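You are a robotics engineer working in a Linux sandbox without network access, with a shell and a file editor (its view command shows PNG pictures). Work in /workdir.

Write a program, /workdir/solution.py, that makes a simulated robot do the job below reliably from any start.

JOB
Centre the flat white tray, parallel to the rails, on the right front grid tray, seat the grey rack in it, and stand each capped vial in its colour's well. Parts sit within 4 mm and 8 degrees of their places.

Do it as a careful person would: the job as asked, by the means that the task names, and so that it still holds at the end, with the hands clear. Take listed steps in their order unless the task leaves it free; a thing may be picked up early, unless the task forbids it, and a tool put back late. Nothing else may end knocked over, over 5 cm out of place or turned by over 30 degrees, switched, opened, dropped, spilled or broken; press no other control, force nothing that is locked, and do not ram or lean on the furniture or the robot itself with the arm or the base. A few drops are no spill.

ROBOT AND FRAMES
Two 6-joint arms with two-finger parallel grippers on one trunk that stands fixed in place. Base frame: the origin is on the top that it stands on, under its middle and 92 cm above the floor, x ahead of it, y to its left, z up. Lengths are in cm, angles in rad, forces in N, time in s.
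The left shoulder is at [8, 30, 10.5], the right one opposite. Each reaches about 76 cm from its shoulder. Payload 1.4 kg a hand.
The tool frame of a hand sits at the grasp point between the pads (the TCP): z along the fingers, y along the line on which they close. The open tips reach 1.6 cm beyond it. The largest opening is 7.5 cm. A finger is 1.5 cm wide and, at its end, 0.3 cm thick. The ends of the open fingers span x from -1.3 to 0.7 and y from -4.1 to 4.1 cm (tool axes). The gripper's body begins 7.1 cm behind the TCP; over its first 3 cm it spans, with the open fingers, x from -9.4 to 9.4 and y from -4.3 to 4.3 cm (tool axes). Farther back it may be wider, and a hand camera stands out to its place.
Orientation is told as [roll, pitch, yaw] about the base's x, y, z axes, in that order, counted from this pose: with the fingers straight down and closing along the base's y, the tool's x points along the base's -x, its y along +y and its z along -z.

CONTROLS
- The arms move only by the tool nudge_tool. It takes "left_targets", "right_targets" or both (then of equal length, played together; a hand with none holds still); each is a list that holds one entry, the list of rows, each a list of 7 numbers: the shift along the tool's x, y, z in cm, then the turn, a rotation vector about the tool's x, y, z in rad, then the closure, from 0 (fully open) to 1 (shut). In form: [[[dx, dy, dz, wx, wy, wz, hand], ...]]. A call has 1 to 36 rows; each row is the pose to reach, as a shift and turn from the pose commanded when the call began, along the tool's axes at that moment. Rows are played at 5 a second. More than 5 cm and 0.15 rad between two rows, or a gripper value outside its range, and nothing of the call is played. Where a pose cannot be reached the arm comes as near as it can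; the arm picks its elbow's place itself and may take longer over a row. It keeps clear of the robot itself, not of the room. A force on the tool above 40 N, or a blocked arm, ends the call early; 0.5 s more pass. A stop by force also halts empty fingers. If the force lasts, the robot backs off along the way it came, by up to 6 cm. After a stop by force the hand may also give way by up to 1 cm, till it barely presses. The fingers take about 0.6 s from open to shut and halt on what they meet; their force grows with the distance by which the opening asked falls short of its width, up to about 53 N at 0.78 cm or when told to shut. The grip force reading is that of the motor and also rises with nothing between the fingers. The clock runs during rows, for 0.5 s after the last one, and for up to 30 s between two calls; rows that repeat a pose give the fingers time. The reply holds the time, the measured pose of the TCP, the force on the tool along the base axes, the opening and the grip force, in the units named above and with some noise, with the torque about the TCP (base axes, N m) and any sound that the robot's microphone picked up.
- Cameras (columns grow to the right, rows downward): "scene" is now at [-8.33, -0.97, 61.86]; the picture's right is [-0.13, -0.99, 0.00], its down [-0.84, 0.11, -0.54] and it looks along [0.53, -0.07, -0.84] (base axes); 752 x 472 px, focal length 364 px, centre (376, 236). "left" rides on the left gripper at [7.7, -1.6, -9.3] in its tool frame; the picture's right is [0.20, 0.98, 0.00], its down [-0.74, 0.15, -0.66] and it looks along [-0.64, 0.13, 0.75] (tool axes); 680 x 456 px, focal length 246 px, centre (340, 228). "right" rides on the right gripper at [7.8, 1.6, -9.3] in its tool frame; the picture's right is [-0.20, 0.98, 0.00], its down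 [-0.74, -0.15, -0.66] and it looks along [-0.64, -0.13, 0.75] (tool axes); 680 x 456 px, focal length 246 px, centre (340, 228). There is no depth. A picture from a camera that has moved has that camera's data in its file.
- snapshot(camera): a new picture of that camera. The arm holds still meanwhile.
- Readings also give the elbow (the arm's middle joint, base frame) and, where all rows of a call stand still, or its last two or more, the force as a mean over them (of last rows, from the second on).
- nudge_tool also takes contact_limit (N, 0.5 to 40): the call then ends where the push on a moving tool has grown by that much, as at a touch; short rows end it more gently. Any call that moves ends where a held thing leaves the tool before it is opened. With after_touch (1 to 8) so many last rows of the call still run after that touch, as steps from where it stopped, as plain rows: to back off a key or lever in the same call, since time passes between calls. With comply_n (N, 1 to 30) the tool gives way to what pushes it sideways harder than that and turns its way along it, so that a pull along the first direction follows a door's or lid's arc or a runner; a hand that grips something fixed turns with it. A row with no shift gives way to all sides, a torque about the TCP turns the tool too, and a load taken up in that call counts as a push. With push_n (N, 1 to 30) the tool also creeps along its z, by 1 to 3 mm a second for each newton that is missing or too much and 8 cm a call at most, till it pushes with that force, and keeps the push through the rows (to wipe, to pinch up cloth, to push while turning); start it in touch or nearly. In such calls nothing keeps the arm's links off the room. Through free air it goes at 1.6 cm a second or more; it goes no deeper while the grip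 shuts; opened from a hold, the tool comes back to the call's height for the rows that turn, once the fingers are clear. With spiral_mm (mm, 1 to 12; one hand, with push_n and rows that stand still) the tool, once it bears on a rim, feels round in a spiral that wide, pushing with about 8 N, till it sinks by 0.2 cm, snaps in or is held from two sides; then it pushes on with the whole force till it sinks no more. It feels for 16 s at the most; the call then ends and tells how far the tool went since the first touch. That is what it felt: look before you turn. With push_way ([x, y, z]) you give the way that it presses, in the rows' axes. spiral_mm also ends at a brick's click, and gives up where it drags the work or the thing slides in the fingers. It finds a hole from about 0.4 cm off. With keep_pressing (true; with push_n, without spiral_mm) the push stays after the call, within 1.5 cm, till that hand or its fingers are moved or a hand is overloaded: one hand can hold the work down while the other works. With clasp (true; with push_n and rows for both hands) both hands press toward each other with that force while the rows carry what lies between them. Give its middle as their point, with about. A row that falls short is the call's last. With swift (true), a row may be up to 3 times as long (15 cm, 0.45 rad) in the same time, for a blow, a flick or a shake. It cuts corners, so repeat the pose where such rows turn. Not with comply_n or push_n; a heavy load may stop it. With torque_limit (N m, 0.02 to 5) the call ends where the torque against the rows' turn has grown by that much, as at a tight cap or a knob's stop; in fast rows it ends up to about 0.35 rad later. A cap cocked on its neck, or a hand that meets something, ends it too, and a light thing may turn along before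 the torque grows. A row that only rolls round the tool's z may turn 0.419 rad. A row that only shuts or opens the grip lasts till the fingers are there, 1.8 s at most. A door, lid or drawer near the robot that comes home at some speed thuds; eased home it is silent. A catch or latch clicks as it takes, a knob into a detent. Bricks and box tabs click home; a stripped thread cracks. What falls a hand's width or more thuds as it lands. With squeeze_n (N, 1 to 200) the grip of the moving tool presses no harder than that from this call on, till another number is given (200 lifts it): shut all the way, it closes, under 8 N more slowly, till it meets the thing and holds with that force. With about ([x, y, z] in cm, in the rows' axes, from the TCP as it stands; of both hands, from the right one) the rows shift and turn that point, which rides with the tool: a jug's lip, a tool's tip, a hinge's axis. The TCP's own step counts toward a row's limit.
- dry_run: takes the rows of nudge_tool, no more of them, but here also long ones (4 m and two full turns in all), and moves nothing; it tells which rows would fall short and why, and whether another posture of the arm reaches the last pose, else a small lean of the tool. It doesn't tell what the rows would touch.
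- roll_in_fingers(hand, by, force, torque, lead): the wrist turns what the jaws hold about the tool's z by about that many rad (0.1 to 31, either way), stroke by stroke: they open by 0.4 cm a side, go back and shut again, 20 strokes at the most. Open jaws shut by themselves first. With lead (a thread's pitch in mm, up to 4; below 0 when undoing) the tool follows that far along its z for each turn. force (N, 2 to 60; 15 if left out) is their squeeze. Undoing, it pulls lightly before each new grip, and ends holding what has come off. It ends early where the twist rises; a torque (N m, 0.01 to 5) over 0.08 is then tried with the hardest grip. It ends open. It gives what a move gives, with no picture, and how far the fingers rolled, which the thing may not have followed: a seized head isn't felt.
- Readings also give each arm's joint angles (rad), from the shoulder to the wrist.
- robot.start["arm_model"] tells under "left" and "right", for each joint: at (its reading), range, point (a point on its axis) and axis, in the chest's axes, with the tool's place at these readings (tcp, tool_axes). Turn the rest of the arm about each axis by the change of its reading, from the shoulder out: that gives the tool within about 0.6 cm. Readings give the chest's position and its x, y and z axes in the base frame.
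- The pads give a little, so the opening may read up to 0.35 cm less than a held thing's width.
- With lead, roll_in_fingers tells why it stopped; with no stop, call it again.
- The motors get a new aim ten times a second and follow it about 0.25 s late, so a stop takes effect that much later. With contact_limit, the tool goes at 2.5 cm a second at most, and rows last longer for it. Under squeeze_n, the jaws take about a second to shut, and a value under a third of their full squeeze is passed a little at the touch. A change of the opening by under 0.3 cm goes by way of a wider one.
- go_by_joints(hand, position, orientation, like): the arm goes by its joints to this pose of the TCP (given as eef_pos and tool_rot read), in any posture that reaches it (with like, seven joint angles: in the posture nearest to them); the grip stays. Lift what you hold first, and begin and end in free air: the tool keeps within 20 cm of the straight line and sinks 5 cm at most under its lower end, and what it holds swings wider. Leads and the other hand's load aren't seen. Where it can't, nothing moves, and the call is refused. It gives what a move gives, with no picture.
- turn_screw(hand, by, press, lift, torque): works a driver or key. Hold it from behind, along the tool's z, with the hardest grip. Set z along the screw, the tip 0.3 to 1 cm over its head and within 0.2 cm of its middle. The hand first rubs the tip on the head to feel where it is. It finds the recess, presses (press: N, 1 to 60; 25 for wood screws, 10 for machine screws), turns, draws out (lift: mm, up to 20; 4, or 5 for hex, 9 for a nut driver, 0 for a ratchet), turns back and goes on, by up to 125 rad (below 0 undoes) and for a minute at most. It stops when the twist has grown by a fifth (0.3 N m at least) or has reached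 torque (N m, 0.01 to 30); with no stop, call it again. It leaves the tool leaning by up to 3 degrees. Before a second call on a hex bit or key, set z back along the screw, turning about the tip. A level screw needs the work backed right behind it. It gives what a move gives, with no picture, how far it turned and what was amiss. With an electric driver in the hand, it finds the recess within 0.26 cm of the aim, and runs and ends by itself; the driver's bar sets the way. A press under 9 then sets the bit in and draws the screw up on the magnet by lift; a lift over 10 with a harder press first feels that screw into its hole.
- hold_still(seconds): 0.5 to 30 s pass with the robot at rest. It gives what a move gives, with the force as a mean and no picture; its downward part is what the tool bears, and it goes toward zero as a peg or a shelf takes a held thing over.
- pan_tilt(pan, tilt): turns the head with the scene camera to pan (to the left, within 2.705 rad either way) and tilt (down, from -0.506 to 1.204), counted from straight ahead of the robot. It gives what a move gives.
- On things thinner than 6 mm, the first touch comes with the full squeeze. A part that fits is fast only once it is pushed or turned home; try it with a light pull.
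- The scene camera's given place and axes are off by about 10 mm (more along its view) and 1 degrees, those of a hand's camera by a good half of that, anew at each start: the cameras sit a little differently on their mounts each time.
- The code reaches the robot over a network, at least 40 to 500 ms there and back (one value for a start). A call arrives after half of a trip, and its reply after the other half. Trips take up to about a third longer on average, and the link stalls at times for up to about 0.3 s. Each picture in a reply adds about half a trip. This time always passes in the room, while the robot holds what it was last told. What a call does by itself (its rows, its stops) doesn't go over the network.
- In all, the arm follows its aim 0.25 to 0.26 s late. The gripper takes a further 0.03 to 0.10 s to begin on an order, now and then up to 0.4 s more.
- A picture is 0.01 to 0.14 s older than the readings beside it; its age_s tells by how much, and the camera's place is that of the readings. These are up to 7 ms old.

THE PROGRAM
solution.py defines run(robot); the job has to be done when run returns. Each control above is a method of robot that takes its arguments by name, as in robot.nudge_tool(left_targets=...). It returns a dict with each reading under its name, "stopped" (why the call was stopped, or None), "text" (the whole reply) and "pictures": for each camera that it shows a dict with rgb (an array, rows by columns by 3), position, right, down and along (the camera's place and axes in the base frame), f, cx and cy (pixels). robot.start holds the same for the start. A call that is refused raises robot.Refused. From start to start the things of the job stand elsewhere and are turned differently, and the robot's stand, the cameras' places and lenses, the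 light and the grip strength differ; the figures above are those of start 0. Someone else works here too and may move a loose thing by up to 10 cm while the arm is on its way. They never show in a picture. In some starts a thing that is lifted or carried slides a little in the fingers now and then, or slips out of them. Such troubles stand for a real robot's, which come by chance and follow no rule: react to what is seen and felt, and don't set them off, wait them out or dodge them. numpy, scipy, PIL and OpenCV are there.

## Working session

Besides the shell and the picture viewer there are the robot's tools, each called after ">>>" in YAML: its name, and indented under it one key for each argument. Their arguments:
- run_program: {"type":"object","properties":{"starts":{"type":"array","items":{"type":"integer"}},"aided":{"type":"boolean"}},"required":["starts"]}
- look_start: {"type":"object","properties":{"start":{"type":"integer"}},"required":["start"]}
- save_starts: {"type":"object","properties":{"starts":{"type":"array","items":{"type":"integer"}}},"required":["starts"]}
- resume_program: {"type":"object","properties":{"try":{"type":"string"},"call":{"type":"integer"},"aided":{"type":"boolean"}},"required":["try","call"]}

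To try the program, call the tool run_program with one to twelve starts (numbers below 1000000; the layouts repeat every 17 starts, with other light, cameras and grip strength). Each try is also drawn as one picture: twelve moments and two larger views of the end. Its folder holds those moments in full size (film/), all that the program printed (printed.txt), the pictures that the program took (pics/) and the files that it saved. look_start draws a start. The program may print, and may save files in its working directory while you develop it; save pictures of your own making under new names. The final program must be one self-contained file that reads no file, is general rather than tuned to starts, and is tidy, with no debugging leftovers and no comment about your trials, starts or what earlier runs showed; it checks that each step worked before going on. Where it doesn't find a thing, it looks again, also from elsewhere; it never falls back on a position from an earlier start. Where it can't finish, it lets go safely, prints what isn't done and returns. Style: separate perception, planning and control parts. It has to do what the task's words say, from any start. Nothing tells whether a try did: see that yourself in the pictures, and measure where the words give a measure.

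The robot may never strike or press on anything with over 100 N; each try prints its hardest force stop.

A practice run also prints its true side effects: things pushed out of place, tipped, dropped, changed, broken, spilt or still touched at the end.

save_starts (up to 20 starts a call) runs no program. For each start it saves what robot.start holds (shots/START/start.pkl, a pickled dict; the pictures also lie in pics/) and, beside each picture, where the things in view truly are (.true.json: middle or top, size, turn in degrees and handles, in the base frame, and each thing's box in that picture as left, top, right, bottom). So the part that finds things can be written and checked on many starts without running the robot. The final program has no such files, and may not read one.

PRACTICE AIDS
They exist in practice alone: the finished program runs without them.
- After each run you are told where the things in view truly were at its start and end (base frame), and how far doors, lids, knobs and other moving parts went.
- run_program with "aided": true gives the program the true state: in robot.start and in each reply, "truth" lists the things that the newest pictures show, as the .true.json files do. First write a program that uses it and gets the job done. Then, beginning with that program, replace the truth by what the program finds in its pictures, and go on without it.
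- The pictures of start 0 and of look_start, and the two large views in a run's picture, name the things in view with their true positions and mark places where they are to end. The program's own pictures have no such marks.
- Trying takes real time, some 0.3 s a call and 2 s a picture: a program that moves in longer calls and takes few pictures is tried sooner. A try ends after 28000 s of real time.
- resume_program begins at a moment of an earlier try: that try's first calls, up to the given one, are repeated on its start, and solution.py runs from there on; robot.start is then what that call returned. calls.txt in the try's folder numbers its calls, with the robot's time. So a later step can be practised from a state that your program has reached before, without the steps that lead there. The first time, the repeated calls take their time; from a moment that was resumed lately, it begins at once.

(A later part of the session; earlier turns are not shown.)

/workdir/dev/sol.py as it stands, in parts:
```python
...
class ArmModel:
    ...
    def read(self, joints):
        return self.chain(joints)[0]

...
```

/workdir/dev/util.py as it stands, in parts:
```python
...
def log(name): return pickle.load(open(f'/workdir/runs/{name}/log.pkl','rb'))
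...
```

```bash
cd /workdir/dev; cat > t40.py <<'E'
from util import *
import sys
st,calls=log(sys.argv[1])
for i in range(int(sys.argv[2]),int(sys.argv[3])+1):
    n,kw,r=calls[i-1]
    print('==',i,n,{k:(np.array(v[0])[[0,-1]].round(2).tolist(),len(v[0])) if k.endswith('targets') else v for k,v in kw.items()})
    if isinstance(r,str): print(r); continue
    t=r['text']
    keep=[l for l in t.split('\n') if not l.startswith(('left_','chest','head')) ] if len(sys.argv)<5 else [l for l in t.split('\n') if not l.startswith(('right_','chest','head')) ]
    print(' | '.join(keep)[:900])
E
python3 t40.py 019_start28 193 210
```

```text
== 193 dry_run {'right_targets': ([[-1.33, 5.65, -0.77, -0.0, 0.06, 0.17, 0.55], [9.57, 32.76, 7.24, 0.36, 0.12, 1.27, 0.55]], 10)}
right hand would fall short: row 10 (row 10: the arm would meet the robot's body; short by 1.6 cm and 0.0 rad; no clear posture reaches the last pose from here)
== 194 dry_run {'right_targets': ([[-2.27, 5.27, -0.4, -0.03, 0.03, -0.09, 0.55], [10.01, 32.34, 7.05, -0.18, 0.18, -0.75, 0.55]], 10)}
right hand would fall short: row 10 (row 10: the arm would meet the robot's body; short by 3.1 cm and 0.0 rad; no clear posture reaches the last pose from here)
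== 195 dry_run {'right_targets': ([[-0.87, 4.44, -0.92, -0.06, -0.02, -0.12, 0.55], [9.96, 32.4, 7.05, -0.54, -0.29, -0.9, 0.55]], 10)}
right hand would fall short: row 10 (row 10: the arm would meet the robot's body; short by 2.7 cm and 0.035 rad; no clear posture reaches the last pose from here)
== 196 dry_run {'right_targets': ([[0.5, 4.62, 0.17, -0.07, 0.03, 0.21, 0.55], [9.04, 32.5, 6.82, -0.17, 0.75, 1.62, 0.55]], 10)}
every row is in reach
== 197 dry_run {'right_targets': ([[1.21, 1.39, -0.34, -0.02, -0.03, 0.39, 0.55], [5.4, -0.85, 2.64, -0.44, 0.02, 3.11, 0.55]], 10)}
every row is in reach
== 198 nudge_tool {'right_targets': ([[0.14, 0.16, 0.13, -0.01, 0.0, 0.0, 0.41], [6.83, 32.83, 0.36, -0.17, 0.68, 1.64, 0.41]], 36)}
time: 418.7 | right_eef_pos: [8.62, -16.27, 11.8] | right_tool_rot: [0.017, 0.59, -0.07] | right_wrist_force: [1.6, -0.3, 1.5] | right_ft_torque: [0.04, 0.09, -0.03] | right_width: 4.33 | right_grip_force: 0.2 | right_joint angles: [0.682, -0.12, 0.0, 2.206, 1.499, 1.168, 0.663] | right_elbow: [5.01, -30.63, 36.66] | right joints allow a turn about the tool's z of: [0.524, -2.443]
== 199 nudge_tool {'right_targets': ([[0.0, 0.0, 0.0, 0.0, 0.0, 0.0, 0.41], [0.3, 0.1, -0.51, -0.02, -0.01, -0.01, 0.41]], 2)}
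time: 419.8 | right_eef_pos: [8.6, -16.26, 11.81] | right_tool_rot: [0.017, 0.59, -0.066] | right_wrist_force: [0.6, 0.3, 0.7] | right_ft_torque: [0.02, 0.03, 0.01] | right_width: 4.33 | right_grip_force: 0.1 | right_joint angles: [0.682, -0.12, 0.0, 2.206, 1.499, 1.168, 0.663] | right_elbow: [5.01, -30.63, 36.66] | right joints allow a turn about the tool's z of: [0.349, -2.269]
== 200 snapshot {'camera': 'right'}
taken
== 201 nudge_tool {'right_targets': ([[-0.01, 0.02, -0.01, 0.0, 0.0, 0.0, 0.41], [-2.1, -0.51, 2.86, 0.07, 0.05, 0.01, 0.41]], 11)}
time: 423.4 | right_eef_pos: [8.6, -16.79, 8.3] | right_tool_rot: [-0.057, 0.64, -0.084] | right_wrist_force: [0.4, 0.3, 0.7] | right_ft_torque: [0.02, 0.04, -0.02] | right_width: 4.33 | right_grip_force: 0.0 | right_joint angles: [0.682, 0.002, 0.0, 2.285, 1.386, 1.19, 0.642] | right_elbow: [7.83, -28.71, 36.76] | right joints allow a turn about the tool's z of: [1.047, -2.967]
== 202 nudge_tool {'right_targets': ([[0.3, 0.33, -1.01, -0.04, -0.01, -0.03, 0.41], [-0.1, 0.04, -0.01, 0.0, -0.0, -0.0, 0.41]], 8)}
time: 425.6 | right_eef_pos: [8.73, -16.79, 8.19] | right_tool_rot: [-0.059, 0.641, -0.077] | right_wrist_force: [0.3, 0.1, -0.7] | right_ft_torque: [0.0, 0.0, 0.0] | right_width: 4.33 | right_grip_force: 0.2 | right_joint angles: [0.682, 0.01, 0.0, 2.281, 1.384, 1.194, 0.635] | right_elbow: [7.7, -28.66, 36.92] | right joints allow a turn about the tool's z of: [1.047, -2.967]
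== 203 snapshot {'camera': 'right'}
taken
== 204 nudge_tool {'right_targets': ([[-0.01, -0.01, 0.0, 0.0, 0.0, -0.0, 0.41], [-2.19, 0.25, 3.0, -0.0, -0.0, 0.0, 0.41]], 11)}
time: 427.1 | right_eef_pos: [8.68, -16.82, 7.9] | right_tool_rot: [-0.061, 0.641, -0.079] | right_wrist_force: [-0.1, 0.6, 1.5] | right_ft_torque: [-0.01, 0.06, 0.0] | right_width: 4.33 | right_grip_force: 0.0 | right_joint angles: [0.681, 0.014, 0.0, 2.29, 1.372, 1.194, 0.635] | right_elbow: [7.92, -28.5, 37.23] | right hand out of reach, approached as far as the arm can: row 3 (row 3: the arm would meet the robot's body; short by 0.3 cm and 0.0 rad) | right joints allow a turn about the tool's z of: [1.047, 0.0]
== 205 nudge_tool {'right_targets': ([[-0.21, 0.05, 0.79, 0.0, 0.02, 0.02, 0.41], [-0.23, 0.02, 0.32, 0.0, 0.0, 0.0, 0.41]], 3)}
time: 427.9 | right_eef_pos: [8.69, -16.8, 7.87] | right_tool_rot: [-0.059, 0.641, -0.078] | right_wrist_force: [-0.1, -0.4, 1.4] | right_ft_torque: [-0.04, 0.04, 0.01] | right_width: 4.33 | right_grip_force: 0.2 | right_joint angles: [0.681, 0.014, 0.0, 2.292, 1.37, 1.194, 0.635] | right_elbow: [7.92, -28.5, 37.23] | right hand out of reach, approached as far as the arm can: row 1 (row 1: the arm would meet the robot's body; short by 0.9 cm and 0.035 rad) | right joints allow a turn about the tool's z of: [1.047, 0.0]
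== 206 nudge_tool {'right_targets': ([[-0.25, -0.1, 0.87, 0.01, 0.01, 0.01, 0.41], [-0.23, 0.02, 0.32, 0.0, 0.0, 0.0, 0.41]], 3)}
time: 428.7 | right_eef_pos: [8.69, -16.81, 7.87] | right_tool_rot: [-0.059, 0.641, -0.078] | right_wrist_force: [0.5, 0.0, 0.3] | right_ft_torque: [-0.06, 0.06, 0.0] | right_width: 4.33 | right_grip_force: 0.1 | right_joint angles: [0.681, 0.014, 0.0, 2.292, 1.37, 1.194, 0.635] | right_elbow: [7.92, -28.5, 37.23] | right hand out of reach, approached as far as the arm can: row 1 (row 1: the arm would meet the robot's body; short by 0.9 cm and 0.017 rad) | right joints allow a turn about the tool's z of: [1.047, 0.0]
== 207 nudge_tool {'right_targets': ([[0.0, 0.0, 0.0, 0.0, 0.0, 0.0, 0.29], [0.0, 0.0, 0.0, 0.0, 0.0, 0.0, 0.29]], 3)}
time: 429.9 | right_eef_pos: [8.64, -16.84, 7.83] | right_tool_rot: [-0.064, 0.644, -0.078] | right_wrist_force: [0.6, 0.3, 1.2] | right_mean force: [-0.28, -0.38, 1.1] | right_ft_torque: [-0.04, 0.05, -0.04] | right_width: 5.38 | right_grip_force: 0.1 | right_joint angles: [0.684, 0.019, 0.0, 2.292, 1.37, 1.194, 0.635] | right_elbow: [7.97, -28.32, 36.92] | right joints allow a turn about the tool's z of: [0.873, 0.0]
== 208 nudge_tool {'right_targets': ([[2.49, -0.32, -3.3, 0.01, 0.01, -0.0, 0.29], [4.67, -0.4, -6.24, -0.05, -0.04, -0.01, 0.29]], 10)}
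time: 430.9 | right_eef_pos: [8.87, -16.74, 10.82] | right_tool_rot: [-0.073, 0.653, -0.086] | right_wrist_force: [-0.7, 0.0, -1.4] | right_ft_torque: [0.01, -0.03, -0.07] | right_width: 5.38 | right_grip_force: 0.0 | right_joint angles: [0.679, -0.014, 0.0, 2.201, 1.508, 1.196, 0.632] | right_elbow: [7.19, -28.85, 36.69] | right hand out of reach, approached as far as the arm can: row 2 (row 2: joint 4 at its end (1 is at the shoulder); short by 1.1 cm and 0.017 rad) | right joints allow a turn about the tool's z of: [0.0, -1.396]
== 209 dry_run {'right_targets': ([[0.08, 0.52, -1.18, -0.03, -0.1, -0.07, 0.29], [1.66, -0.1, -3.15, 0.08, -0.73, -0.36, 0.29]], 10)}
every row is in reach
== 210 nudge_tool {'right_targets': ([[-0.56, 0.03, 0.42, 0.06, 0.06, 0.02, 0.0], [1.65, -0.15, -3.21, 0.08, -0.74, -0.36, 0.0]], 26)}
time: 437.1 | right_eef_pos: [9.43, -16.79, 14.85] | right_tool_rot: [-0.033, -0.073, 0.319] | right_wrist_force: [0.7, 0.1, 0.9] | right_ft_torque: [0.07, 0.03, -0.02] | right_width: 7.49 | right_grip_force: 0.0 | right_joint angles: [1.169, -0.429, 0.0, 2.054, 1.492, 1.649, 0.85] | right_elbow: [2.43, -37.99, 34.52] | right joints allow a turn about the tool's z of: [0.524, -2.443]
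```

```bash
cd /workdir; cut -c1-170 runs/019_start28/trace.txt | sed -n 200,388p | grep -v -E "reach 0|grasp|carry " | head -120
```

```text
766 track True blue [-27.19 9.56 -0.09 -1.79 0.21 1.23] (77, 0.84) T [-27.3 9.8] z2.6 f0.0 y-19 t0
767 lower True [-0.26 -0.17 -0.54] z 3.66 [0.8, 1.1, -1.0]
768 track True blue [-27.18 9.59 -0.06 -1.63 -0.06 1.23] (69, 0.73) T [-27.3 9.8] z2.6 f0.0 y-19 t0
770 follow_held blue [-27.17 9.42 -0.04 -1.62 -0.61 1.25] (44, 0.56) T [-27.3 9.5] z2.6 f0.0 y-20 t0
774 follow_held blue [-27.15 9.34 2.55 -2.62 -0.36 1.45] (60, 0.76) T [-27.2 9.5] z5.2 f2.5 y-20 t2
777 follow_held blue [ 0.45 -6.18 7.77 -4.2 -0.73 -0.02] (59, 0.75) T [ 0.3 -6. ] z10.4 f7.7 y-21 t3
778 follow_held blue [ 0.45 -6.19 7.77 -4.2 -0.81 -0.01] (61, 0.77) T [ 0.3 -6. ] z10.4 f7.7 y-21 t3
778 track True grey [-0.01 -0.03 3.27 -0.06 -0.18 0.1 ] (262, 1.0) T [-0.1 0. ] z4.5 f3.3 y0 t0
783 !!!! Setback: the right hand fell short of its aim
784 set_down [-27.18 9.59 -0.06 -1.63 -0.06 1.23] ----
787 follow_held blue [-28.33 8.61 1.44 -2.65 5.88 0.9 ] (46, 0.6) T [-28.1 8.8] z4.1 f1.3 y-20 t7
791 follow_held blue [-27.19 9.47 0.45 -2.86 0.68 1.25] (56, 0.73) T [-27.2 9.6] z3.1 f0.4 y-20 t3
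794 lower True [ 0.01 -0.21 0.24] z 2.88 [-1.3, -0.7, 9.3]
799 search blue vial
802 locate True blue [-27.25 8.96 -0.04 -0.06 -0.14 0. ] (71, 0.85) T [-27.3 9.1] z2.6 f0.0 y-17 t0
804 pick right purple vial 30/-10 [-0.12 -0.07] ====
806 locate True purple [-21.21 18.89 -0.04 -0.09 -0.23 -0. ] (75, 0.86) T [-21.3 18.9] z2.6 f0.0 y0 t0
811 !!!! Setback: the right hand fell short of its aim
813 search purple vial
816 locate True purple [-21.2 18.85 -0.06 -0.1 -0.26 -0. ] (73, 0.87) T [-21.3 18.9] z2.6 f0.0 y0 t0
818 pick right yellow vial 75/-20 [-0.07 0.26] ====
820 locate True yellow [-24.62 36.24 -0.03 0.12 -0.12 -0. ] (76, 0.82) T [-24.6 36.3] z2.6 f0.0 y140 t0
826 track True yellow [-24.57 36.25 -0.06 -0.28 -0.57 149.78] (90, 0.96) T [-24.6 36.3] z2.6 f0.0 y140 t0
827 lower True [-0.2 -0.36 -1.2 ] z 3.74 [1.3, 2.8, 0.5]
828 track True yellow [-24.65 36.23 0.06 -0.55 -1.05 149.78] (72, 0.77) T [-24.6 36.3] z2.6 f0.0 y140 t0
830 follow_held yellow [-24.66 36.26 0.08 -0.55 -2.03 149.77] (56, 0.8) T [-24.6 36.3] z2.6 f0.0 y140 t0
833 follow_held yellow [-24.8 36.15 2.44 -0.28 -1.52 150.05] (44, 0.63) T [-24.8 36.2] z5.0 f2.4 y140 t1
837 follow_held yellow [ 0.63 2.02 7.43 -2.11 7.31 165.81] (46, 0.66) T [0.5 2.3] z10.2 f7.4 y156 t6
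838 follow_held yellow [ 0.63 2.03 7.43 -2.08 7.13 165.81] (45, 0.64) T [0.5 2.3] z10.2 f7.4 y156 t6
838 track True grey [-0.06 -0.13 3.26 0.18 -0.09 -0.27] (123, 1.0) T [-0.1 0. ] z4.5 f3.3 y0 t0
843 !!!! Setback: the right hand fell short of its aim
844 set_down [-24.65 36.23 0.06 -0.55 -1.05 149.78] ----
848 follow_held yellow [-25.5 35.78 0.9 6.09 1.51 150.42] (41, 0.59) T [-25.3 35.7] z3.6 f0.8 y141 t6
859 search yellow vial
865 pick right green vial 30/-10 [-0.12 -0.07] ====
868 locate False green [-31.82 15.33 -0.02 -0.12 0.09 0. ] (0, 0.0) T [-31.9 15.4] z2.6 f0.0 y63 t0
868 !!!! Setback: it was gone when the hand came
868 search green vial
869 !!!! Setback: row 1 steps farther than a row can; nothing moved
869 search green vial
874 pick right blue vial 0/-10 [-0.14 0. ] ====
877 locate False blue [-27.25 8.96 -0.04 -0.06 -0.14 0. ] (0, 0.0) T [-27.3 9.1] z2.6 f0.0 y-17 t0
877 !!!! Setback: it was gone when the hand came
877 search blue vial
878 !!!! Setback: row 2 steps farther than a row can; nothing moved
878 search blue vial
883 pick right purple vial 60/-10 [-0.07 -0.12] ====
886 locate False purple [-21.2 18.85 -0.06 -0.1 -0.26 -0. ] (0, 0.0) T [-21.3 18.9] z2.6 f0.0 y0 t0
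886 !!!! Setback: it was gone when the hand came
886 search purple vial
891 pick right yellow vial 75/-20 [-0.07 -0.26] ====
894 locate False yellow [-26.3 36.6 0. 0. 0. 0. ] (0, 0.0) T [-26.1 36.6] z2.6 f0.0 y136 t0
894 !!!! Setback: it was gone when the hand came
894 search yellow vial
895 !!!! Setback: row 1 steps farther than a row can; nothing moved
895 search yellow vial
899 locate True yellow [-26.02 36.49 0.02 0.05 0.05 0. ] (67, 0.8) T [-26.1 36.6] z2.6 f0.0 y136 t0
931 !!!! Setback: row 9 steps farther than a row can; nothing moved
933 search green vial
945 locate True green [-31.89 15.36 -0.03 0.02 -0.02 0. ] (74, 0.93) T [-31.9 15.4] z2.6 f0.0 y63 t0
947 pick right blue vial 30/-10 [-0.12 -0.07] ====
949 locate True blue [-27.24 8.99 -0.06 -0.06 -0.18 0. ] (73, 0.88) T [-27.3 9.1] z2.6 f0.0 y-17 t0
954 !!!! Setback: the right hand fell short of its aim
956 search blue vial
970 locate True blue [-27.17 9.03 -0.1 -0.02 -0.3 0. ] (82, 0.87) T [-27.3 9.1] z2.6 f0.0 y-17 t0
972 pick right purple vial 90/-10 [-0. -0.14] ====
975 locate True purple [-21.18 18.88 -0.03 -0.09 -0.1 -0. ] (78, 0.92) T [-21.3 18.9] z2.6 f0.0 y0 t0
980 !!!! Setback: the right hand fell short of its aim
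982 search purple vial
994 locate True purple [-21.17 18.88 -0.08 -0.04 -0.09 -0. ] (78, 0.87) T [-21.3 18.9] z2.6 f0.0 y0 t0
999 pick right yellow vial 45/-30 [-0.28 -0.28] ====
1001 locate True yellow [-26.02 36.54 -0.01 0.24 -0.33 -0. ] (79, 0.91) T [-26.1 36.6] z2.6 f0.0 y136 t0
1006 !!!! Setback: the right hand fell short of its aim
1006 search yellow vial
1015 !!!! Setback: row 1 steps farther than a row can; nothing moved
1015 search yellow vial
1028 locate True yellow [-26. 36.51 -0.01 0.27 -0.35 0. ] (70, 0.83) T [-26.1 36.6] z2.6 f0.0 y136 t0
1060 !!!! Setback: row 1 steps farther than a row can; nothing moved
1062 search green vial
1065 locate True green [-31.78 15.36 -0.07 -0.02 -0.06 0. ] (73, 0.85) T [-31.9 15.4] z2.6 f0.0 y63 t0
1067 pick right blue vial 60/-10 [-0.07 -0.12] ====
1069 locate True blue [-27.22 9.06 -0.12 0.01 -0.45 0. ] (78, 0.91) T [-27.3 9.1] z2.6 f0.0 y-17 t0
1074 !!!! Setback: the right hand fell short of its aim
1076 search blue vial
1079 locate True blue [-27.24 8.97 -0.05 -0.05 -0.12 -0. ] (72, 0.85) T [-27.3 9.1] z2.6 f0.0 y-17 t0
1081 pick right purple vial 120/-10 [ 0.07 -0.12] ====
1084 locate True purple [-21.28 18.93 -0.1 -0.09 0.04 0. ] (79, 0.9) T [-21.3 18.9] z2.6 f0.0 y0 t0
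1089 !!!! Setback: the right hand fell short of its aim
1091 search purple vial
1095 locate True purple [-21.19 18.88 -0.13 -0.13 -0.11 -0. ] (73, 0.87) T [-21.3 18.9] z2.6 f0.0 y0 t0
1097 pick right yellow vial 105/-20 [ 0.07 -0.26] ====
1100 locate True yellow [-25.98 36.51 -0.02 0.32 -0.19 0. ] (76, 0.81) T [-26.1 36.6] z2.6 f0.0 y136 t0
1105 !!!! Setback: the right hand fell short of its aim
1107 search yellow vial
1113 pick right green vial 60/-10 [-0.07 -0.12] ====
1116 locate True green [-31.82 15.36 -0.03 -0.04 0. 0. ] (74, 0.86) T [-31.9 15.4] z2.6 f0.0 y63 t0
1121 !!!! Setback: the right hand fell short of its aim
1123 search green vial
1129 pick right blue vial 90/-10 [-0. -0.14] ====
1132 locate True blue [-27.28 9.05 -0.08 -0.08 -0.05 -0. ] (78, 0.9) T [-27.3 9.1] z2.6 f0.0 y-17 t0
1137 !!!! Setback: the right hand fell short of its aim
1139 search blue vial
1145 pick right purple vial 150/-10 [ 0.12 -0.07] ====
1148 locate True purple [-21.36 18.94 -0.13 -0.07 0.03 -0. ] (75, 0.85) T [-21.3 18.9] z2.6 f0.0 y0 t0
1153 !!!! Setback: the right hand fell short of its aim
1155 search purple vial
1161 pick right yellow vial 135/-30 [ 0.28 -0.28] ====
1164 locate True yellow [-26.01 36.49 -0.04 0.16 0.38 -0. ] (80, 0.85) T [-26.1 36.6] z2.6 f0.0 y136 t0
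1169 !!!! Setback: the right hand fell short of its aim
1171 search yellow vial
1175 locate True yellow [-25.91 36.55 -0.03 0.14 0.17 -0.01] (86, 0.9) T [-26.1 36.6] z2.6 f0.0 y136 t0
1177 pick right green vial 90/-10 [-0. -0.14] ====
1179 locate True green [-31.81 15.36 -0.03 -0. 0.04 -0. ] (84, 0.97) T [-31.9 15.4] z2.6 f0.0 y63 t0
1184 !!!! Setback: the right hand fell short of its aim
1186 search green vial
1189 locate True green [-31.76 15.37 -0.06 -0.13 -0.04 0. ] (70, 0.83) T [-31.9 15.4] z2.6 f0.0 y63 t0
1191 pick right blue vial 120/-10 [ 0.07 -0.12] ====
1193 locate True blue [-27.27 8.97 -0.04 -0.08 0.12 0.01] (78, 0.9) T [-27.3 9.1] z2.6 f0.0 y-17 t0
1198 !!!! Setback: the right hand fell short of its aim
1200 search blue vial
```

```bash
cd /workdir/dev; cat > t41.py <<'E'
from util import *
import os
for d in sorted(glob.glob('/workdir/runs/*/log.pkl')):
    name=d.split('/')[-2]
    if len(sys.argv)>1 and name<sys.argv[1]: continue
    try: st,calls=log(name)
    except Exception as e: continue
    out=[]
    for i,(n,kw,r) in enumerate(calls):
        if isinstance(r,str): out.append((i+1,'REF',r[:90]))
        elif n=='nudge_tool':
            for k in r:
                if 'out of reach' in k: out.append((i+1,k[:5],str(r[k])[:90]))
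            if r['stopped']: out.append((i+1,'STOP',r['stopped']))
    if out: print(name,len(calls),len(out),*out[:4],sep='\n   ')
E
python3 t41.py 008
```

```text
013_start6
   8
   1
   (8, 'STOP', 'stopped in row 17 (left hand): the force on the tool passed its limit at 42 N (the readings are from after the stop); the commanded pose is now the measured one')
017_start28
   166
   1
   (62, 'STOP', 'stopped in row 8 (right hand): the held thing left the tool; the commanded pose is now the measured one')
019_start23
   301
   1
   (109, 'STOP', 'stopped in row 17 (right hand): the held thing left the tool; the commanded pose is now the measured one')
019_start28
   1393
   28
   (204, 'right', "row 3 (row 3: the arm would meet the robot's body; short by 0.3 cm and 0.0 rad)")
   (205, 'right', "row 1 (row 1: the arm would meet the robot's body; short by 0.9 cm and 0.035 rad)")
   (206, 'right', "row 1 (row 1: the arm would meet the robot's body; short by 0.9 cm and 0.017 rad)")
   (208, 'right', 'row 2 (row 2: joint 4 at its end (1 is at the shoulder); short by 1.1 cm and 0.017 rad)')
019_start32
   304
   1
   (154, 'right', "row 11 (row 11: the arm would meet the robot's body; short by 0.4 cm and 0.017 rad)")
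019_start33
   384
   1
   (67, 'STOP', 'stopped in row 20 (right hand): the held thing left the tool; the commanded pose is now the measured one')
```

```bash
cd /workdir; echo 32; awk '$1>=140 && $1<=175' runs/019_start32/trace.txt | cut -c1-170; echo 33; awk '($1>=50 && $1<=125) || ($1>=335)' runs/019_start33/trace.txt | cut -c1-170
```

```text
32
140 reach 0.08 [-0.02 0.03 0.1 ]
141 lower True [ 0.08 -0.04 0.14] z 8.52 [0.6, 0.8, 0.6]
142 lower True [ 0.06 -0.04 0.09] z 7.62 [-0.2, 0.1, 1.8]
146 track True grey [ 0.18 -0.32 3.28 0.11 -0.26 -0.54] (147, 1.0) T [ 0.1 -0.2] z4.5 f3.3 y0 t0
146 locate True red [ 0.32 10.87 4.02 0.01 -0.46 -0.38] (52, 0.98) T [ 0.2 11. ] z6.7 f4.1 y-29 t0
146 judge red vial True
148 pick right orange vial -45/0 [0. 0.] ====
151 locate True orange [-29.5 6.68 -0.03 0.15 -0.07 0. ] (66, 0.8) T [-29.6 6.7] z2.6 f0.0 y-10 t0
152 reach 0.12 [ 0.04 -0.01 0.08]
153 track True orange [-29.54 6.63 -0.03 0.07 -0.22 -0. ] (73, 0.85) T [-29.6 6.7] z2.6 f0.0 y-10 t0
154 lower True [0.01 0.01 0. ] z 3.62 [0.3, -1.2, 1.1]
155 track True orange [-29.55 6.6 -0.07 -0.06 -0.44 -0. ] (75, 0.8) T [-29.6 6.7] z2.6 f0.0 y-10 t0
156 grasp 2.37
157 follow_held orange [-29.52 6.58 -0.06 -0.37 -0.74 0. ] (62, 0.75) T [-29.6 6.7] z2.6 f0.0 y-10 t0
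159 reach 0.3 [-0.16 -0.14 -0.55]
160 follow_held orange [-29.75 6.38 2.39 -1.3 0.43 -0.13] (53, 0.64) T [-29.8 6.5] z5.1 f2.4 y-11 t1
163 follow_held orange [ 0.21 6.2 8.4 1.24 -0.4 -45.63] (67, 0.81) T [0. 6.2] z11.1 f8.4 y-56 t1
163 carry -91/1
164 follow_held orange [ 0.22 6.23 8.41 1.63 -0.25 -45.63] (68, 0.82) T [0. 6.2] z11.1 f8.4 y-56 t1
164 track True grey [ 0.34 -0.2 3.33 -0.18 -0.24 -0.25] (141, 1.0) T [ 0.1 -0.2] z4.5 f3.3 y0 t0
166 reach 0.15 [ 0.07 -0.04 0.03]
167 follow_held orange [ 0.44 6.53 6.35 0.13 -0.29 -45.21] (62, 0.75) T [0.2 6.5] z9.0 f6.3 y-56 t1
167 track True grey [ 0.31 -0.17 3.34 -0.14 -0.23 -0.22] (155, 1.0) T [ 0.1 -0.2] z4.5 f3.3 y0 t0
172 reach 0.08 [0.04 0.01 0.08]
173 lower True [ 0.1 -0.01 -0.05] z 8.44 [1.4, 1.0, 0.9]
174 lower True [ 0.03 -0.05 0.12] z 7.54 [0.7, 0.4, 2.6]
33
52 pick right white tray 90/-30 [-3.67 -0.4 ] ====
55 locate True white [ -0.49 -29.73 0.07 0.3 0.01 0.08] (191, 0.9) T [ -0.3 -29.4] z0.9 f0.0 y0 t0
56 reach 0.12 [-0.02 -0.05 -0.13]
57 track True white [ -0.55 -29.73 0.08 0.43 -0.08 0.03] (170, 0.86) T [ -0.3 -29.4] z0.9 f0.0 y0 t0
58 lower True [-0.13 -0.09 0.14] z 2.26 [-1.0, -1.3, 1.3]
59 track True white [ -0.59 -29.73 0.13 0.28 -0.14 0. ] (142, 0.8) T [ -0.3 -29.4] z0.9 f0.0 y0 t0
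60 grasp 2.08
61 follow_held white [ -0.58 -29.71 0.09 0.45 0.44 0.21] (97, 0.64) T [ -0.4 -29.4] z0.9 f0.0 y0 t0
64 reach 0.3 [-0.25 -0.09 -0.2 ]
65 follow_held white [ -0.91 -29.87 2.81 -0.06 1.65 -0.64] (105, 0.7) T [ -0.7 -29.5] z3.6 f2.5 y0 t1
67 !!!! Setback: the right arm was stopped: stopped in row 20 (right hand): the held thing left the tool; the commanded pose is now the measured one
69 search white tray
78 pick left white tray -88/-20 [-3.67 0.27] ====
81 locate True white [ 1.54 -5.27 2.56 -0.29 0.33 2.08] (192, 0.9) T [ 1.9 -5.4] z3.7 f2.8 y2 t0
83 reach 0.12 [-0.03 -0.01 -0.35]
84 track True white [ 1.74 -5.26 2.78 -0.39 -0.06 2.32] (155, 0.81) T [ 1.9 -5.4] z3.7 f2.8 y2 t0
85 lower True [ 0.02 -0.22 0.15] z 4.98 [0.8, -0.5, 0.6]
86 track True white [ 1.65 -5.26 2.77 -0.35 -0.14 2.21] (153, 0.83) T [ 1.9 -5.4] z3.7 f2.8 y2 t0
87 grasp 2.1
88 follow_held white [ 1.73 -5.26 2.72 -0.43 0.74 2.34] (117, 0.76) T [ 1.8 -5.4] z3.7 f2.8 y2 t0
91 reach 0.3 [-0.04 -0.04 -0.43]
92 follow_held white [ 1.62 -5.24 5.23 -0.03 1.78 3.04] (122, 0.8) T [ 1.7 -5.3] z6.1 f5.0 y3 t1
95 follow_held white [-0.23 0.16 5.19 0.08 0.07 -0.17] (117, 0.76) T [-0.2 0.1] z6.1 f5.0 y0 t1
95 carry -91/-20
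96 follow_held white [-0.23 0.16 5.19 0.06 0.12 -0.25] (117, 0.76) T [-0.2 0.1] z6.1 f5.0 y0 t1
96 fit grid [-0.08 -0.04 0.06 -0.34 -0.24 -0.02]
98 reach 0.15 [ 0.04 0.07 -0.05]
99 follow_held white [-0.05 0.05 3.42 -0.39 -0.27 -0.02] (117, 0.76) T [ 0. -0.1] z4.4 f3.4 y0 t1
99 fit grid [-0.06 -0.02 -0. -0.25 -0.27 -0.21]
101 reach 0.08 [ 0.03 -0.04 0.05]
102 lower True [-0.1 0.08 0.09] z 5.15 [-3.0, 0.3, -3.4]
103 lower True [-0.03 -0.02 0.24] z 4.95 [-0.9, 1.1, -2.6]
110 fit grid [-0.08 -0.01 -0.07 -0.01 -0.07 -0.05]
110 locate True white [-0.04 -0.14 2.74 0.02 -0.46 -0.35] (340, 0.96) T [-0.1 -0.1] z3.7 f2.8 y0 t0
110 judge white tray True
112 pick left grey rack -120/-20 [-0. 0.27] ====
115 locate True grey [-30.53 -13.64 0.04 -0.3 0.12 -30.24] (260, 1.0) T [-30.4 -13.5] z1.2 f0.0 y-30 t0
116 reach 0.12 [-0.03 0.05 -0.09]
117 track True grey [-30.49 -13.63 0.01 -0.41 0.21 -30.15] (276, 0.99) T [-30.4 -13.5] z1.2 f0.0 y-30 t0
118 lower True [-0.03 -0.09 0.09] z 2.76 [0.3, -0.5, 0.6]
119 track True grey [-30.43 -13.63 0. -0.42 0.26 -30.11] (277, 0.97) T [-30.4 -13.5] z1.2 f0.0 y-30 t0
120 grasp 4.69
121 follow_held grey [-30.48 -13.62 0.01 -0.4 0.27 -30.12] (277, 0.97) T [-30.4 -13.5] z1.2 f0.0 y-30 t0
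124 reach 0.3 [-0.03 -0.08 -0.11]
125 follow_held grey [-30.51 -13.7 2.9 -0.23 0.23 -30.34] (276, 0.97) T [-30.4 -13.6] z4.1 f2.8 y-30 t0
337 track True grey [-0.06 -0.22 3.46 0.3 -0.24 -0.41] (104, 1.0) T [-0.1 -0.1] z4.5 f3.3 y0 t0
337 locate True purple [ -0.08 -11.48 4.2 0.27 -0.52 59.6 ] (44, 0.83) T [ -0.1 -11.3] z6.7 f4.1 y73 t0
337 judge purple vial True
340 fit grid [-0.06 0.05 -0.02 0.08 -0.14 0.05]
340 locate True white [-0.09 -0.14 2.8 -0.17 -0.63 -0.5 ] (61, 0.79) T [-0.1 -0.1] z3.7 f2.8 y0 t0
340 judge white tray True
340 locate True grey [-0.07 -0.1 3.35 0.04 -0.45 -0.36] (213, 1.0) T [-0.1 -0.1] z4.5 f3.3 y0 t0
340 judge grey rack True
340 locate True red [-0.09 11.2 4.16 -0. -0.17 0. ] (45, 0.83) T [-0.2 11.2] z6.7 f4.1 y79 t0
340 judge red vial True
340 locate True orange [-0.1 6.74 4.13 0.05 -0.06 0. ] (25, 0.81) T [-0.1 6.7] z6.7 f4.1 y-90 t0
340 judge orange vial True
340 locate True yellow [ 0.19 2.3 4.06 0.01 0.04 -0. ] (51, 0.94) T [-0.2 2.2] z6.7 f4.1 y256 t0
340 judge yellow vial True
340 locate True green [ 0.46 -2.43 4.03 0.04 0.1 -0. ] (53, 0.98) T [-0.1 -2.3] z6.7 f4.1 y211 t0
340 judge green vial False
340 locate True purple [ -0.25 -11.17 4.2 0.34 -0.51 59.6 ] (33, 0.61) T [ -0.1 -11.3] z6.7 f4.1 y73 t0
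340 judge purple vial True
344 pick left green vial -75/-20 [-0.07 0.26] ====
347 locate True green [-0.21 -2.3 3.97 0.15 0.12 0. ] (48, 0.91) T [-0.1 -2.3] z6.7 f4.1 y211 t0
348 reach 0.12 [ 0.04 0.08 -0.01]
349 track True green [-0.24 -2.44 3.94 0.26 0.16 -0. ] (49, 0.92) T [-0.1 -2.3] z6.7 f4.1 y211 t0
350 lower True [-0.12 0.15 -0.29] z 7.74 [2.3, -0.8, 1.0]
351 track True green [-0.19 -2.44 4.01 0.08 0.09 -0. ] (41, 0.77) T [-0.1 -2.3] z6.7 f4.1 y211 t0
352 grasp 2.31
353 follow_held green [-0.27 -2.46 4.01 0.08 0.09 -0. ] ('none', (22, 0.58)) T [-0.2 -2.3] z6.7 f4.1 y211 t0
355 reach 0.3 [ 0.04 -0.03 0.13]
356 follow_held green [-0.2 -2.58 7.18 -1.26 -0.45 0.06] (48, 0.63) T [-0.1 -2.4] z9.9 f7.3 y211 t0
359 follow_held green [-0.13 -2.25 7.89 0.09 -0.04 -0.09] (55, 0.72) T [-0.1 -2.1] z10.6 f8.0 y211 t2
359 carry -75/-18
360 follow_held green [-0.13 -2.26 7.89 -0.09 -0.09 -0.09] (57, 0.75) T [-0.1 -2.1] z10.6 f8.0 y211 t2
360 track True grey [-0.21 -0.11 3.24 -0.3 -0.36 -0.49] (112, 0.97) T [-0.2 -0.1] z4.5 f3.3 y-1 t0
361 reach 0.15 [0.12 0.02 0.18]
362 follow_held green [-0.09 -2.34 6.43 -0.23 -0.85 -0.72] (52, 0.68) T [-0.1 -2.2] z9.2 f6.5 y210 t1
362 track True grey [-0.25 -0.13 3.23 -0.35 -0.33 -0.6 ] (109, 0.97) T [-0.2 -0.1] z4.5 f3.3 y-1 t0
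367 !!!! Setback: the left hand fell short of its aim
368 set_down [-0.19 -2.44 4.01 0.08 0.09 -0. ] ----
371 follow_held green [-0.15 -2.42 6.04 0.2 0.45 -0.17] (44, 0.58) T [-0.1 -2.3] z8.8 f6.1 y211 t2
371 carry -75/-17
372 reach 0.2 [-0.06 -0.05 0.17]
373 follow_held green [-0.25 -2.48 4.96 0.25 0.16 0.14] (37, 0.59) T [-0.2 -2.3] z7.7 f5.1 y211 t2
374 lower True [-0.05 -0.04 0.22] z 7.25 [4.3, -1.1, 3.0]
377 search green vial
380 locate True green [-0.42 -2.28 4.07 0.27 0.38 -0.15] (53, 1.0) T [-0.2 -2.2] z6.7 f4.1 y211 t0
383 fit grid [-0.11 -0.04 -0.07 -0.02 -0.04 -0.11]
383 locate True white [-0.08 -0.07 2.79 -0.16 -0.68 -0.46] (104, 0.94) T [-0.1 -0.1] z3.7 f2.8 y0 t0
383 judge white tray True
383 locate True grey [-0.17 0.01 3.34 0.04 -0.43 -0.52] (218, 1.0) T [-0.2 0. ] z4.5 f3.3 y-1 t0
383 judge grey rack True
383 locate True red [-0.2 11.23 4.21 0.03 -0.24 0. ] (51, 0.94) T [-0.2 11.3] z6.7 f4.1 y78 t0
383 judge red vial True
383 locate True orange [-0.08 6.83 4.13 0.02 -0.12 -0. ] (45, 0.98) T [-0.2 6.8] z6.7 f4.1 y-90 t0
383 judge orange vial True
383 locate True yellow [-0.08 2.36 4.04 0.04 0. -0. ] (49, 0.91) T [-0.3 2.3] z6.7 f4.1 y255 t0
383 judge yellow vial True
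383 locate True green [-0.02 -2.27 4.01 0. 0.12 -0. ] (48, 0.89) T [-0.2 -2.2] z6.7 f4.1 y211 t0
383 judge green vial True
383 locate True blue [-0.11 -6.85 3.99 0.04 0.1 -0. ] (48, 0.91) T [-0.3 -6.8] z6.7 f4.1 y-64 t0
383 judge blue vial True
383 locate True purple [ -0.28 -11.14 4.18 0.42 -0.5 59.6 ] (42, 0.78) T [ -0.3 -11.2] z6.7 f4.1 y73 t0
383 judge purple vial True
```

```bash
cd /workdir; echo 23; awk '$1>=90 && $1<=150' runs/019_start23/trace.txt | cut -c1-170; cd dev; python3 t40.py 019_start28 849 853 | cut -c1-700;  python3 t40.py 019_start28 869 869
```

```text
23
91 fit grid [ 0.02 -0.02 -0.02 -0.11 -0.15 0.01]
91 locate True white [-0.01 0.09 2.71 0.02 -0.16 -0.02] (337, 0.95) T [0. 0.1] z3.7 f2.8 y0 t0
91 judge white tray True
93 pick right grey rack -73/0 [0. 0.] ====
95 locate True grey [-28.98 -14.98 0.04 -0.02 -0.04 17.21] (272, 1.0) T [-28.9 -14.9] z1.2 f0.0 y17 t0
96 reach 0.12 [-0. 0.02 -0.07]
97 track True grey [-28.97 -14.99 0.04 -0.08 0.01 17.32] (272, 1.0) T [-28.9 -14.9] z1.2 f0.0 y17 t0
98 lower True [-0.05 0.04 0.1 ] z 2.64 [-0.8, 0.2, -0.5]
99 track True grey [-28.95 -15.01 0.06 -0.11 0.05 17.27] (236, 0.95) T [-28.9 -14.9] z1.2 f0.0 y17 t0
100 grasp 4.7
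101 follow_held grey [-29. -15.02 0.07 -0.11 0.08 17.26] (235, 0.95) T [-29. -14.9] z1.2 f0.0 y17 t0
103 reach 0.3 [ 0.04 0.01 -0.17]
104 follow_held grey [-28.97 -15. 2.9 0. 0.38 17.25] (237, 0.96) T [-28.9 -15. ] z4.0 f2.8 y17 t0
107 follow_held grey [-0.28 -0.11 5.1 -0.17 -0.02 -0.35] (272, 1.0) T [-0.4 -0.1] z6.3 f5.0 y0 t0 SLID
109 !!!! Setback: the right arm was stopped: stopped in row 17 (right hand): the held thing left the tool; the commanded pose is now the measured one
111 search grey rack
118 fit grid [-0. -0.05 -0.01 -0.01 -0.14 -0.16]
118 locate True white [-0.01 0.06 2.76 0.15 -0.62 0.05] (144, 0.87) T [0. 0.1] z3.7 f2.8 y0 t0
118 judge white tray True
118 locate True grey [-0.05 -0.02 3.32 0.03 -0.12 0.27] (336, 1.0) T [0. 0.] z4.5 f3.3 y0 t0
118 judge grey rack True
120 pick right red vial 0/-10 [-0.14 0. ] ====
122 locate True red [-19.93 23.28 0.04 -0.06 -0.14 -0. ] (69, 0.8) T [-19.9 23.3] z2.6 f0.0 y-22 t0
123 reach 0.12 [-0.02 -0.01 0.03]
124 track True red [-19.9 23.29 0.01 -0.14 -0.42 0. ] (77, 0.86) T [-19.9 23.3] z2.6 f0.0 y-22 t0
125 lower True [0.05 0.01 0.04] z 3.76 [-0.6, -0.6, -0.2]
126 track True red [-19.9 23.33 -0.05 -0.22 -0.76 -0. ] (73, 0.78) T [-19.9 23.3] z2.6 f0.0 y-22 t0
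127 grasp 2.32
128 follow_held red [-19.88 23.28 -0.05 -0.22 -0.93 -0. ] (59, 0.77) T [-19.9 23.3] z2.6 f0.0 y-22 t0
130 reach 0.3 [0.02 0.1 0.01]
131 follow_held red [-19.84 23.38 2.95 -0.22 -1.06 0.17] (60, 0.78) T [-19.9 23.4] z5.6 f3.0 y-22 t0
134 follow_held red [-0.09 11.16 8.18 0.11 -0.44 0.15] (61, 0.79) T [-0.1 11.2] z10.8 f8.2 y-22 t1
134 carry 0/-10
135 follow_held red [-0.08 11.16 8.17 0.11 -0.49 0.15] (63, 0.82) T [-0.1 11.2] z10.8 f8.2 y-22 t1
135 track True grey [-0.07 0. 3.31 0.01 -0.27 0.23] (319, 1.0) T [0. 0.] z4.5 f3.3 y0 t0
136 reach 0.15 [ 0.08 -0.06 0.14]
137 follow_held red [-0.04 11.19 6.44 -0.07 -0.12 -0.06] (63, 0.82) T [-0.1 11.2] z9.1 f6.4 y-22 t1
137 track True grey [-0.03 0. 3.32 -0.05 -0.28 0.23] (318, 1.0) T [0. 0.] z4.5 f3.3 y0 t0
142 reach 0.08 [0.03 0.02 0.05]
143 lower True [-0.06 0.01 -0.04] z 8.68 [1.0, -0.7, -0.1]
144 lower True [-0.04 -0.05 0.19] z 7.78 [-0.1, 0.0, 1.0]
148 track True grey [-0.09 -0. 3.32 0. -0.32 0.38] (318, 1.0) T [-0.1 0. ] z4.5 f3.3 y0 t0
148 locate True red [-0.29 11.24 4.11 -0.06 -0.13 0.17] (48, 0.91) T [-0.2 11.3] z6.7 f4.1 y-22 t0
148 judge red vial True
150 pick right orange vial -30/-10 [-0.12 0.07] ====
== 849 nudge_tool {'right_targets': ([[0.37, 0.02, 0.65, -0.01, 0.02, 0.0, 1.0], [-0.22, -0.44, 0.82, 0.07, -0.02, -0.01, 1.0]], 11)}
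time: 1365.8 | right_eef_pos: [16.79, 16.97, 3.22] | right_tool_rot: [0.047, -0.288, 1.239] | right_wrist_force: [-0.4, -0.8, -1.4] | right_ft_torque: [-0.04, -0.03, 0.0] | right_width: 2.33 | right_grip_force: 29.7 | right_joint angles: [1.33, 0.77, 0.0, 1.121, 0.962, 1.55, 0.086] | right_elbow: [10.71, -10.18, 29.42] | right joints allow a turn about the tool's z of: [1.92, -2.094]
== 850 nudge_tool {'right_targets': ([[-1.05, -0.54, -2.22, -0.01, -0.03, -0.01, 1.0], [-0.23, -0.09, -0.26, 0.01, -0.01, -0.0, 1.0]], 8)}
time: 1368.0 | right_eef_pos: [16.9, 16.84, 3.12] | right_tool_rot: [0.035, -0.281, 1.239] | right_wrist_force: [-0.6, -2.4, -1.4] | right_ft_torque: [0.01, 0.03, 0.02] | right_width: 2.33 | right_grip_force: 28.8 | right_joint angles: [1.33, 0.771, 0.0, 1.119, 0.967, 1.56, 0.089] | right_elbow: [10.78, -10.28, 29.49] | right joints allow a turn about the tool's z of: [1.92, -2.094]
== 851 nudge_tool {'right_targets': ([[-1.06, -0.43, -2.1, -0.02, -0.04, -0.01, 1.0], [-0.24, 0.04, -0.14, -0.0, -0.01, -0.0, 1.0]], 8)}
time: 1370.2 | right_eef_pos: [17.15, 17.24, 3.72] | right_tool_rot: [0.037, -0.298, 1.241] | right_wrist_force: [-0.4, -0.9, -0.5] | right_ft_torque: [-0.03, 0.0, 0.01] | right_width: 2.33 | right_grip_force: 29.1 | right_joint angles: [1.328, 0.771, 0.0, 1.098, 0.972, 1.56, 0.084] | right_elbow: [10.78, -10.28, 29.49] | right joints allow a turn about the tool's z of: [1.92, -2.094]
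== 852 nudge_tool {'right_targets': ([[-0.56, -0.3, -1.72, -0.02, -0.02, -0.01, 1.0], [0.29, 0.17, 0.23, -0.0, 0.01, -0.0, 1.0]], 8)}
time: 1372.5 | right_eef_pos: [16.87, 17.03, 3.18] | right_tool_rot: [0.037, -0.29, 1.244] | right_wrist_force: [-1.0, -4.1, -1.5] | right_ft_torque: [0.05, -0.02, 0.0] | right_width: 2.33 | right_grip_force: 29.4 | right_joint angles: [1.332, 0.771, 0.0, 1.117, 0.962, 1.56, 0.086] | right_elbow: [10.9, -10.18, 29.56] | right joints allow a turn about the tool's z of: [1.92, -2.094]
== 853 nudge_tool {'right_targets': ([[-0.94, -0.48, -2.17, -0.02, -0.03, -0.01, 1.0], [-0.12, -0.0, -0.21, -0.0, -0.0, 0.0, 1.0]], 8)}
time: 1374.7 | right_eef_pos: [16.85, 17.05, 3.27] | right_tool_rot: [0.042, -0.29, 1.239] | right_wrist_force: [-0.6, -3.8, -1.9] | right_ft_torque: [0.05, 0.01, 0.05] | right_width: 2.33 | right_grip_force: 29.5 | right_joint angles: [1.332, 0.771, 0.0, 1.114, 0.963, 1.557, 0.089] | right_elbow: [10.9, -10.18, 29.56] | right joints allow a turn about the tool's z of: [1.92, -2.094]
== 869 nudge_tool {'right_targets': ([[-4.27, -3.24, -0.11, 0.02, -0.01, 0.13, 0.41], [18.44, -52.46, -10.06, 0.28, -0.06, 1.74, 0.41]], 25)}
row 1 steps farther than a row can; nothing moved
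```

```bash
cd /workdir/dev; python3 t40.py 019_start33 358 367 L | cut -c1-520
```

```text
== 358 nudge_tool {'left_targets': ([[-0.01, 0.0, -0.02, -0.0, -0.0, 0.0, 1.0], [-0.28, 0.13, -1.08, -0.0, 0.02, 0.01, 1.0]], 17)}
time: 851.5 | left_eef_pos: [46.38, 5.78, 11.35] | left_tool_rot: [-0.051, -0.321, -1.277] | left_wrist_force: [-3.5, 2.7, -2.0] | left_ft_torque: [-0.04, -0.01, 0.02] | left_width: 2.31 | left_grip_force: 28.3 | left_joint angles: [0.511, 0.819, 0.0, 0.703, 1.421, 1.312, -0.747] | left_elbow: [24.54, 19.45, 28.72] | left joints allow a turn about the tool's z of: [1.222, -2.967]
== 359 snapshot {'camera': 'left'}
taken
== 360 snapshot {'camera': 'left'}
taken
== 361 nudge_tool {'left_targets': ([[0.03, 0.0, 0.04, 0.0, 0.0, -0.0, 1.0], [0.53, -0.1, 1.63, -0.0, -0.0, 0.01, 1.0]], 10)}
time: 855.4 | left_eef_pos: [46.37, 5.72, 9.88] | left_tool_rot: [-0.038, -0.331, -1.292] | left_wrist_force: [1.0, -0.7, 0.7] | left_ft_torque: [0.0, -0.02, -0.02] | left_width: 2.31 | left_grip_force: 27.9 | left_joint angles: [0.513, 0.766, 0.0, 0.855, 1.307, 1.312, -0.756] | left_elbow: [23.66, 19.89, 29.54] | left joints allow a turn about the tool's z of: [1.222, -2.967]
== 362 snapshot {'camera': 'left'}
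taken
== 363 nudge_tool {'left_targets': ([[-0.01, 0.02, -0.02, -0.0, -0.0, 0.0, 1.0], [0.07, -0.14, 0.15, 0.01, -0.0, -0.0, 1.0]], 10)}
time: 859.0 | left_eef_pos: [46.12, 5.7, 9.74] | left_tool_rot: [-0.05, -0.328, -1.285] | left_wrist_force: [-0.7, 1.0, -1.6] | left_ft_torque: [0.01, -0.02, -0.04] | left_width: 2.31 | left_grip_force: 27.8 | left_joint angles: [0.513, 0.766, 0.0, 0.86, 1.311, 1.307, -0.75] | left_elbow: [23.66, 19.89, 29.54] | left joints allow a turn about the tool's z of: [1.222, -2.967]
== 364 nudge_tool {'left_targets': ([[-0.35, 0.18, -2.05, -0.01, -0.04, 0.02, 1.0], [-0.02, 0.07, 0.04, -0.0, -0.0, 0.0, 1.0]], 8)}
time: 861.3 | left_eef_pos: [46.15, 5.66, 9.44] | left_tool_rot: [-0.053, -0.33, -1.285] | left_wrist_force: [-2.2, 1.1, -1.3] | left_ft_torque: [-0.02, 0.0, 0.02] | left_width: 2.31 | left_grip_force: 28.1 | left_joint angles: [0.513, 0.766, 0.0, 0.873, 1.299, 1.306, -0.754] | left_elbow: [23.66, 19.89, 29.54] | left joints allow a turn about the tool's z of: [1.222, -2.967]
== 365 nudge_tool {'left_targets': ([[-0.39, 0.14, -2.3, -0.01, -0.04, 0.02, 1.0], [-0.06, 0.04, -0.21, -0.0, -0.0, 0.0, 1.0]], 8)}
time: 863.8 | left_eef_pos: [46.18, 5.76, 9.61] | left_tool_rot: [-0.049, -0.326, -1.283] | left_wrist_force: [-0.1, 0.2, -0.3] | left_ft_torque: [-0.02, -0.04, 0.03] | left_width: 2.31 | left_grip_force: 27.9 | left_joint angles: [0.513, 0.766, 0.0, 0.867, 1.304, 1.311, -0.75] | left_elbow: [23.66, 19.89, 29.54] | left joints allow a turn about the tool's z of: [1.222, -2.967]
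== 366 nudge_tool {'left_targets': ([[-0.42, 0.11, -2.14, -0.01, -0.04, 0.02, 1.0], [-0.08, 0.0, -0.05, 0.0, -0.0, 0.0, 1.0]], 8)}
time: 866.2 | left_eef_pos: [46.06, 5.75, 9.79] | left_tool_rot: [-0.049, -0.33, -1.288] | left_wrist_force: [-3.8, 1.8, -3.0] | left_ft_torque: [-0.03, -0.01, -0.01] | left_width: 2.31 | left_grip_force: 28.2 | left_joint angles: [0.513, 0.761, 0.0, 0.869, 1.306, 1.306, -0.756] | left_elbow: [23.36, 20.37, 29.5] | left joints allow a turn about the tool's z of: [1.222, -2.967]
== 367 nudge_tool {'left_targets': ([[-0.39, 0.22, -2.0, -0.01, -0.04, 0.02, 1.0], [-0.05, 0.11, 0.1, -0.0, -0.0, -0.0, 1.0]], 8)}
time: 868.5 | left_eef_pos: [46.38, 5.53, 10.27] | left_tool_rot: [-0.037, -0.342, -1.288] | left_wrist_force: [-3.6, 0.8, -2.1] | left_ft_torque: [-0.01, -0.02, -0.02] | left_width: 2.31 | left_grip_force: 27.7 | left_joint angles: [0.515, 0.764, 0.0, 0.845, 1.311, 1.307, -0.75] | left_elbow: [23.79, 20.13, 29.55] | left joints allow a turn about the tool's z of: [1.222, -2.967]
```

```bash
cd /workdir; for d in runs/01[6789]*; do python3 - $d <<'E'
import sys,re,numpy as np
d=sys.argv[1]; prev=0; its=[];errs=[]
try: L=open(d+'/trace.txt').read().split('\n')
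except: sys.exit()
for l in L:
    if not l: continue
    n=int(l.split()[0])
    m=re.match(r'\d+ reach (\S+) \[(.*)\]',l)
    if m and m[1]=='0.08':
        e=np.array(m[2].split(),float); its.append(n-prev); errs.append(round(float(np.hypot(*e[:2])),2))
    prev=n
print(d[5:],its,errs, sum('lower False' in l for l in L))
E
done
```

```text
016_start0 [] [] 0
016_start5 [] [] 1
017_start17 [] [] 0
017_start22 [] [] 0
017_start23 [] [] 0
017_start26 [] [] 0
017_start27 [] [] 0
017_start28 [] [] 0
018_start17 [] [] 1
018_start22 [] [] 0
018_start23 [] [] 0
018_start26 [] [] 0
018_start27 [] [] 0
018_start29 [] [] 0
019_start23 [1, 5, 3, 3, 1, 2, 1] [0.02, 0.04, 0.06, 0.02, 0.07, 0.06, 0.04] 0
019_start27 [3, 2, 2, 2, 1, 1, 3, 1] [0.06, 0.0, 0.07, 0.04, 0.04, 0.03, 0.03, 0.04] 0
019_start28 [1, 1, 1, 5] [0.05, 0.04, 0.04, 0.16] 1
019_start30 [5, 1, 1, 3, 1, 2, 1, 2, 1] [0.11, 0.03, 0.06, 0.06, 0.01, 0.02, 0.01, 0.06, 0.07] 0
019_start32 [4, 1, 4, 5, 3, 1, 2, 4] [0.07, 0.07, 0.04, 0.04, 0.03, 0.06, 0.03, 0.03] 0
019_start33 [2, 2, 1, 5, 4, 3, 3, 2] [0.05, 0.04, 0.04, 0.06, 0.05, 0.04, 0.03, 0.01] 0
```

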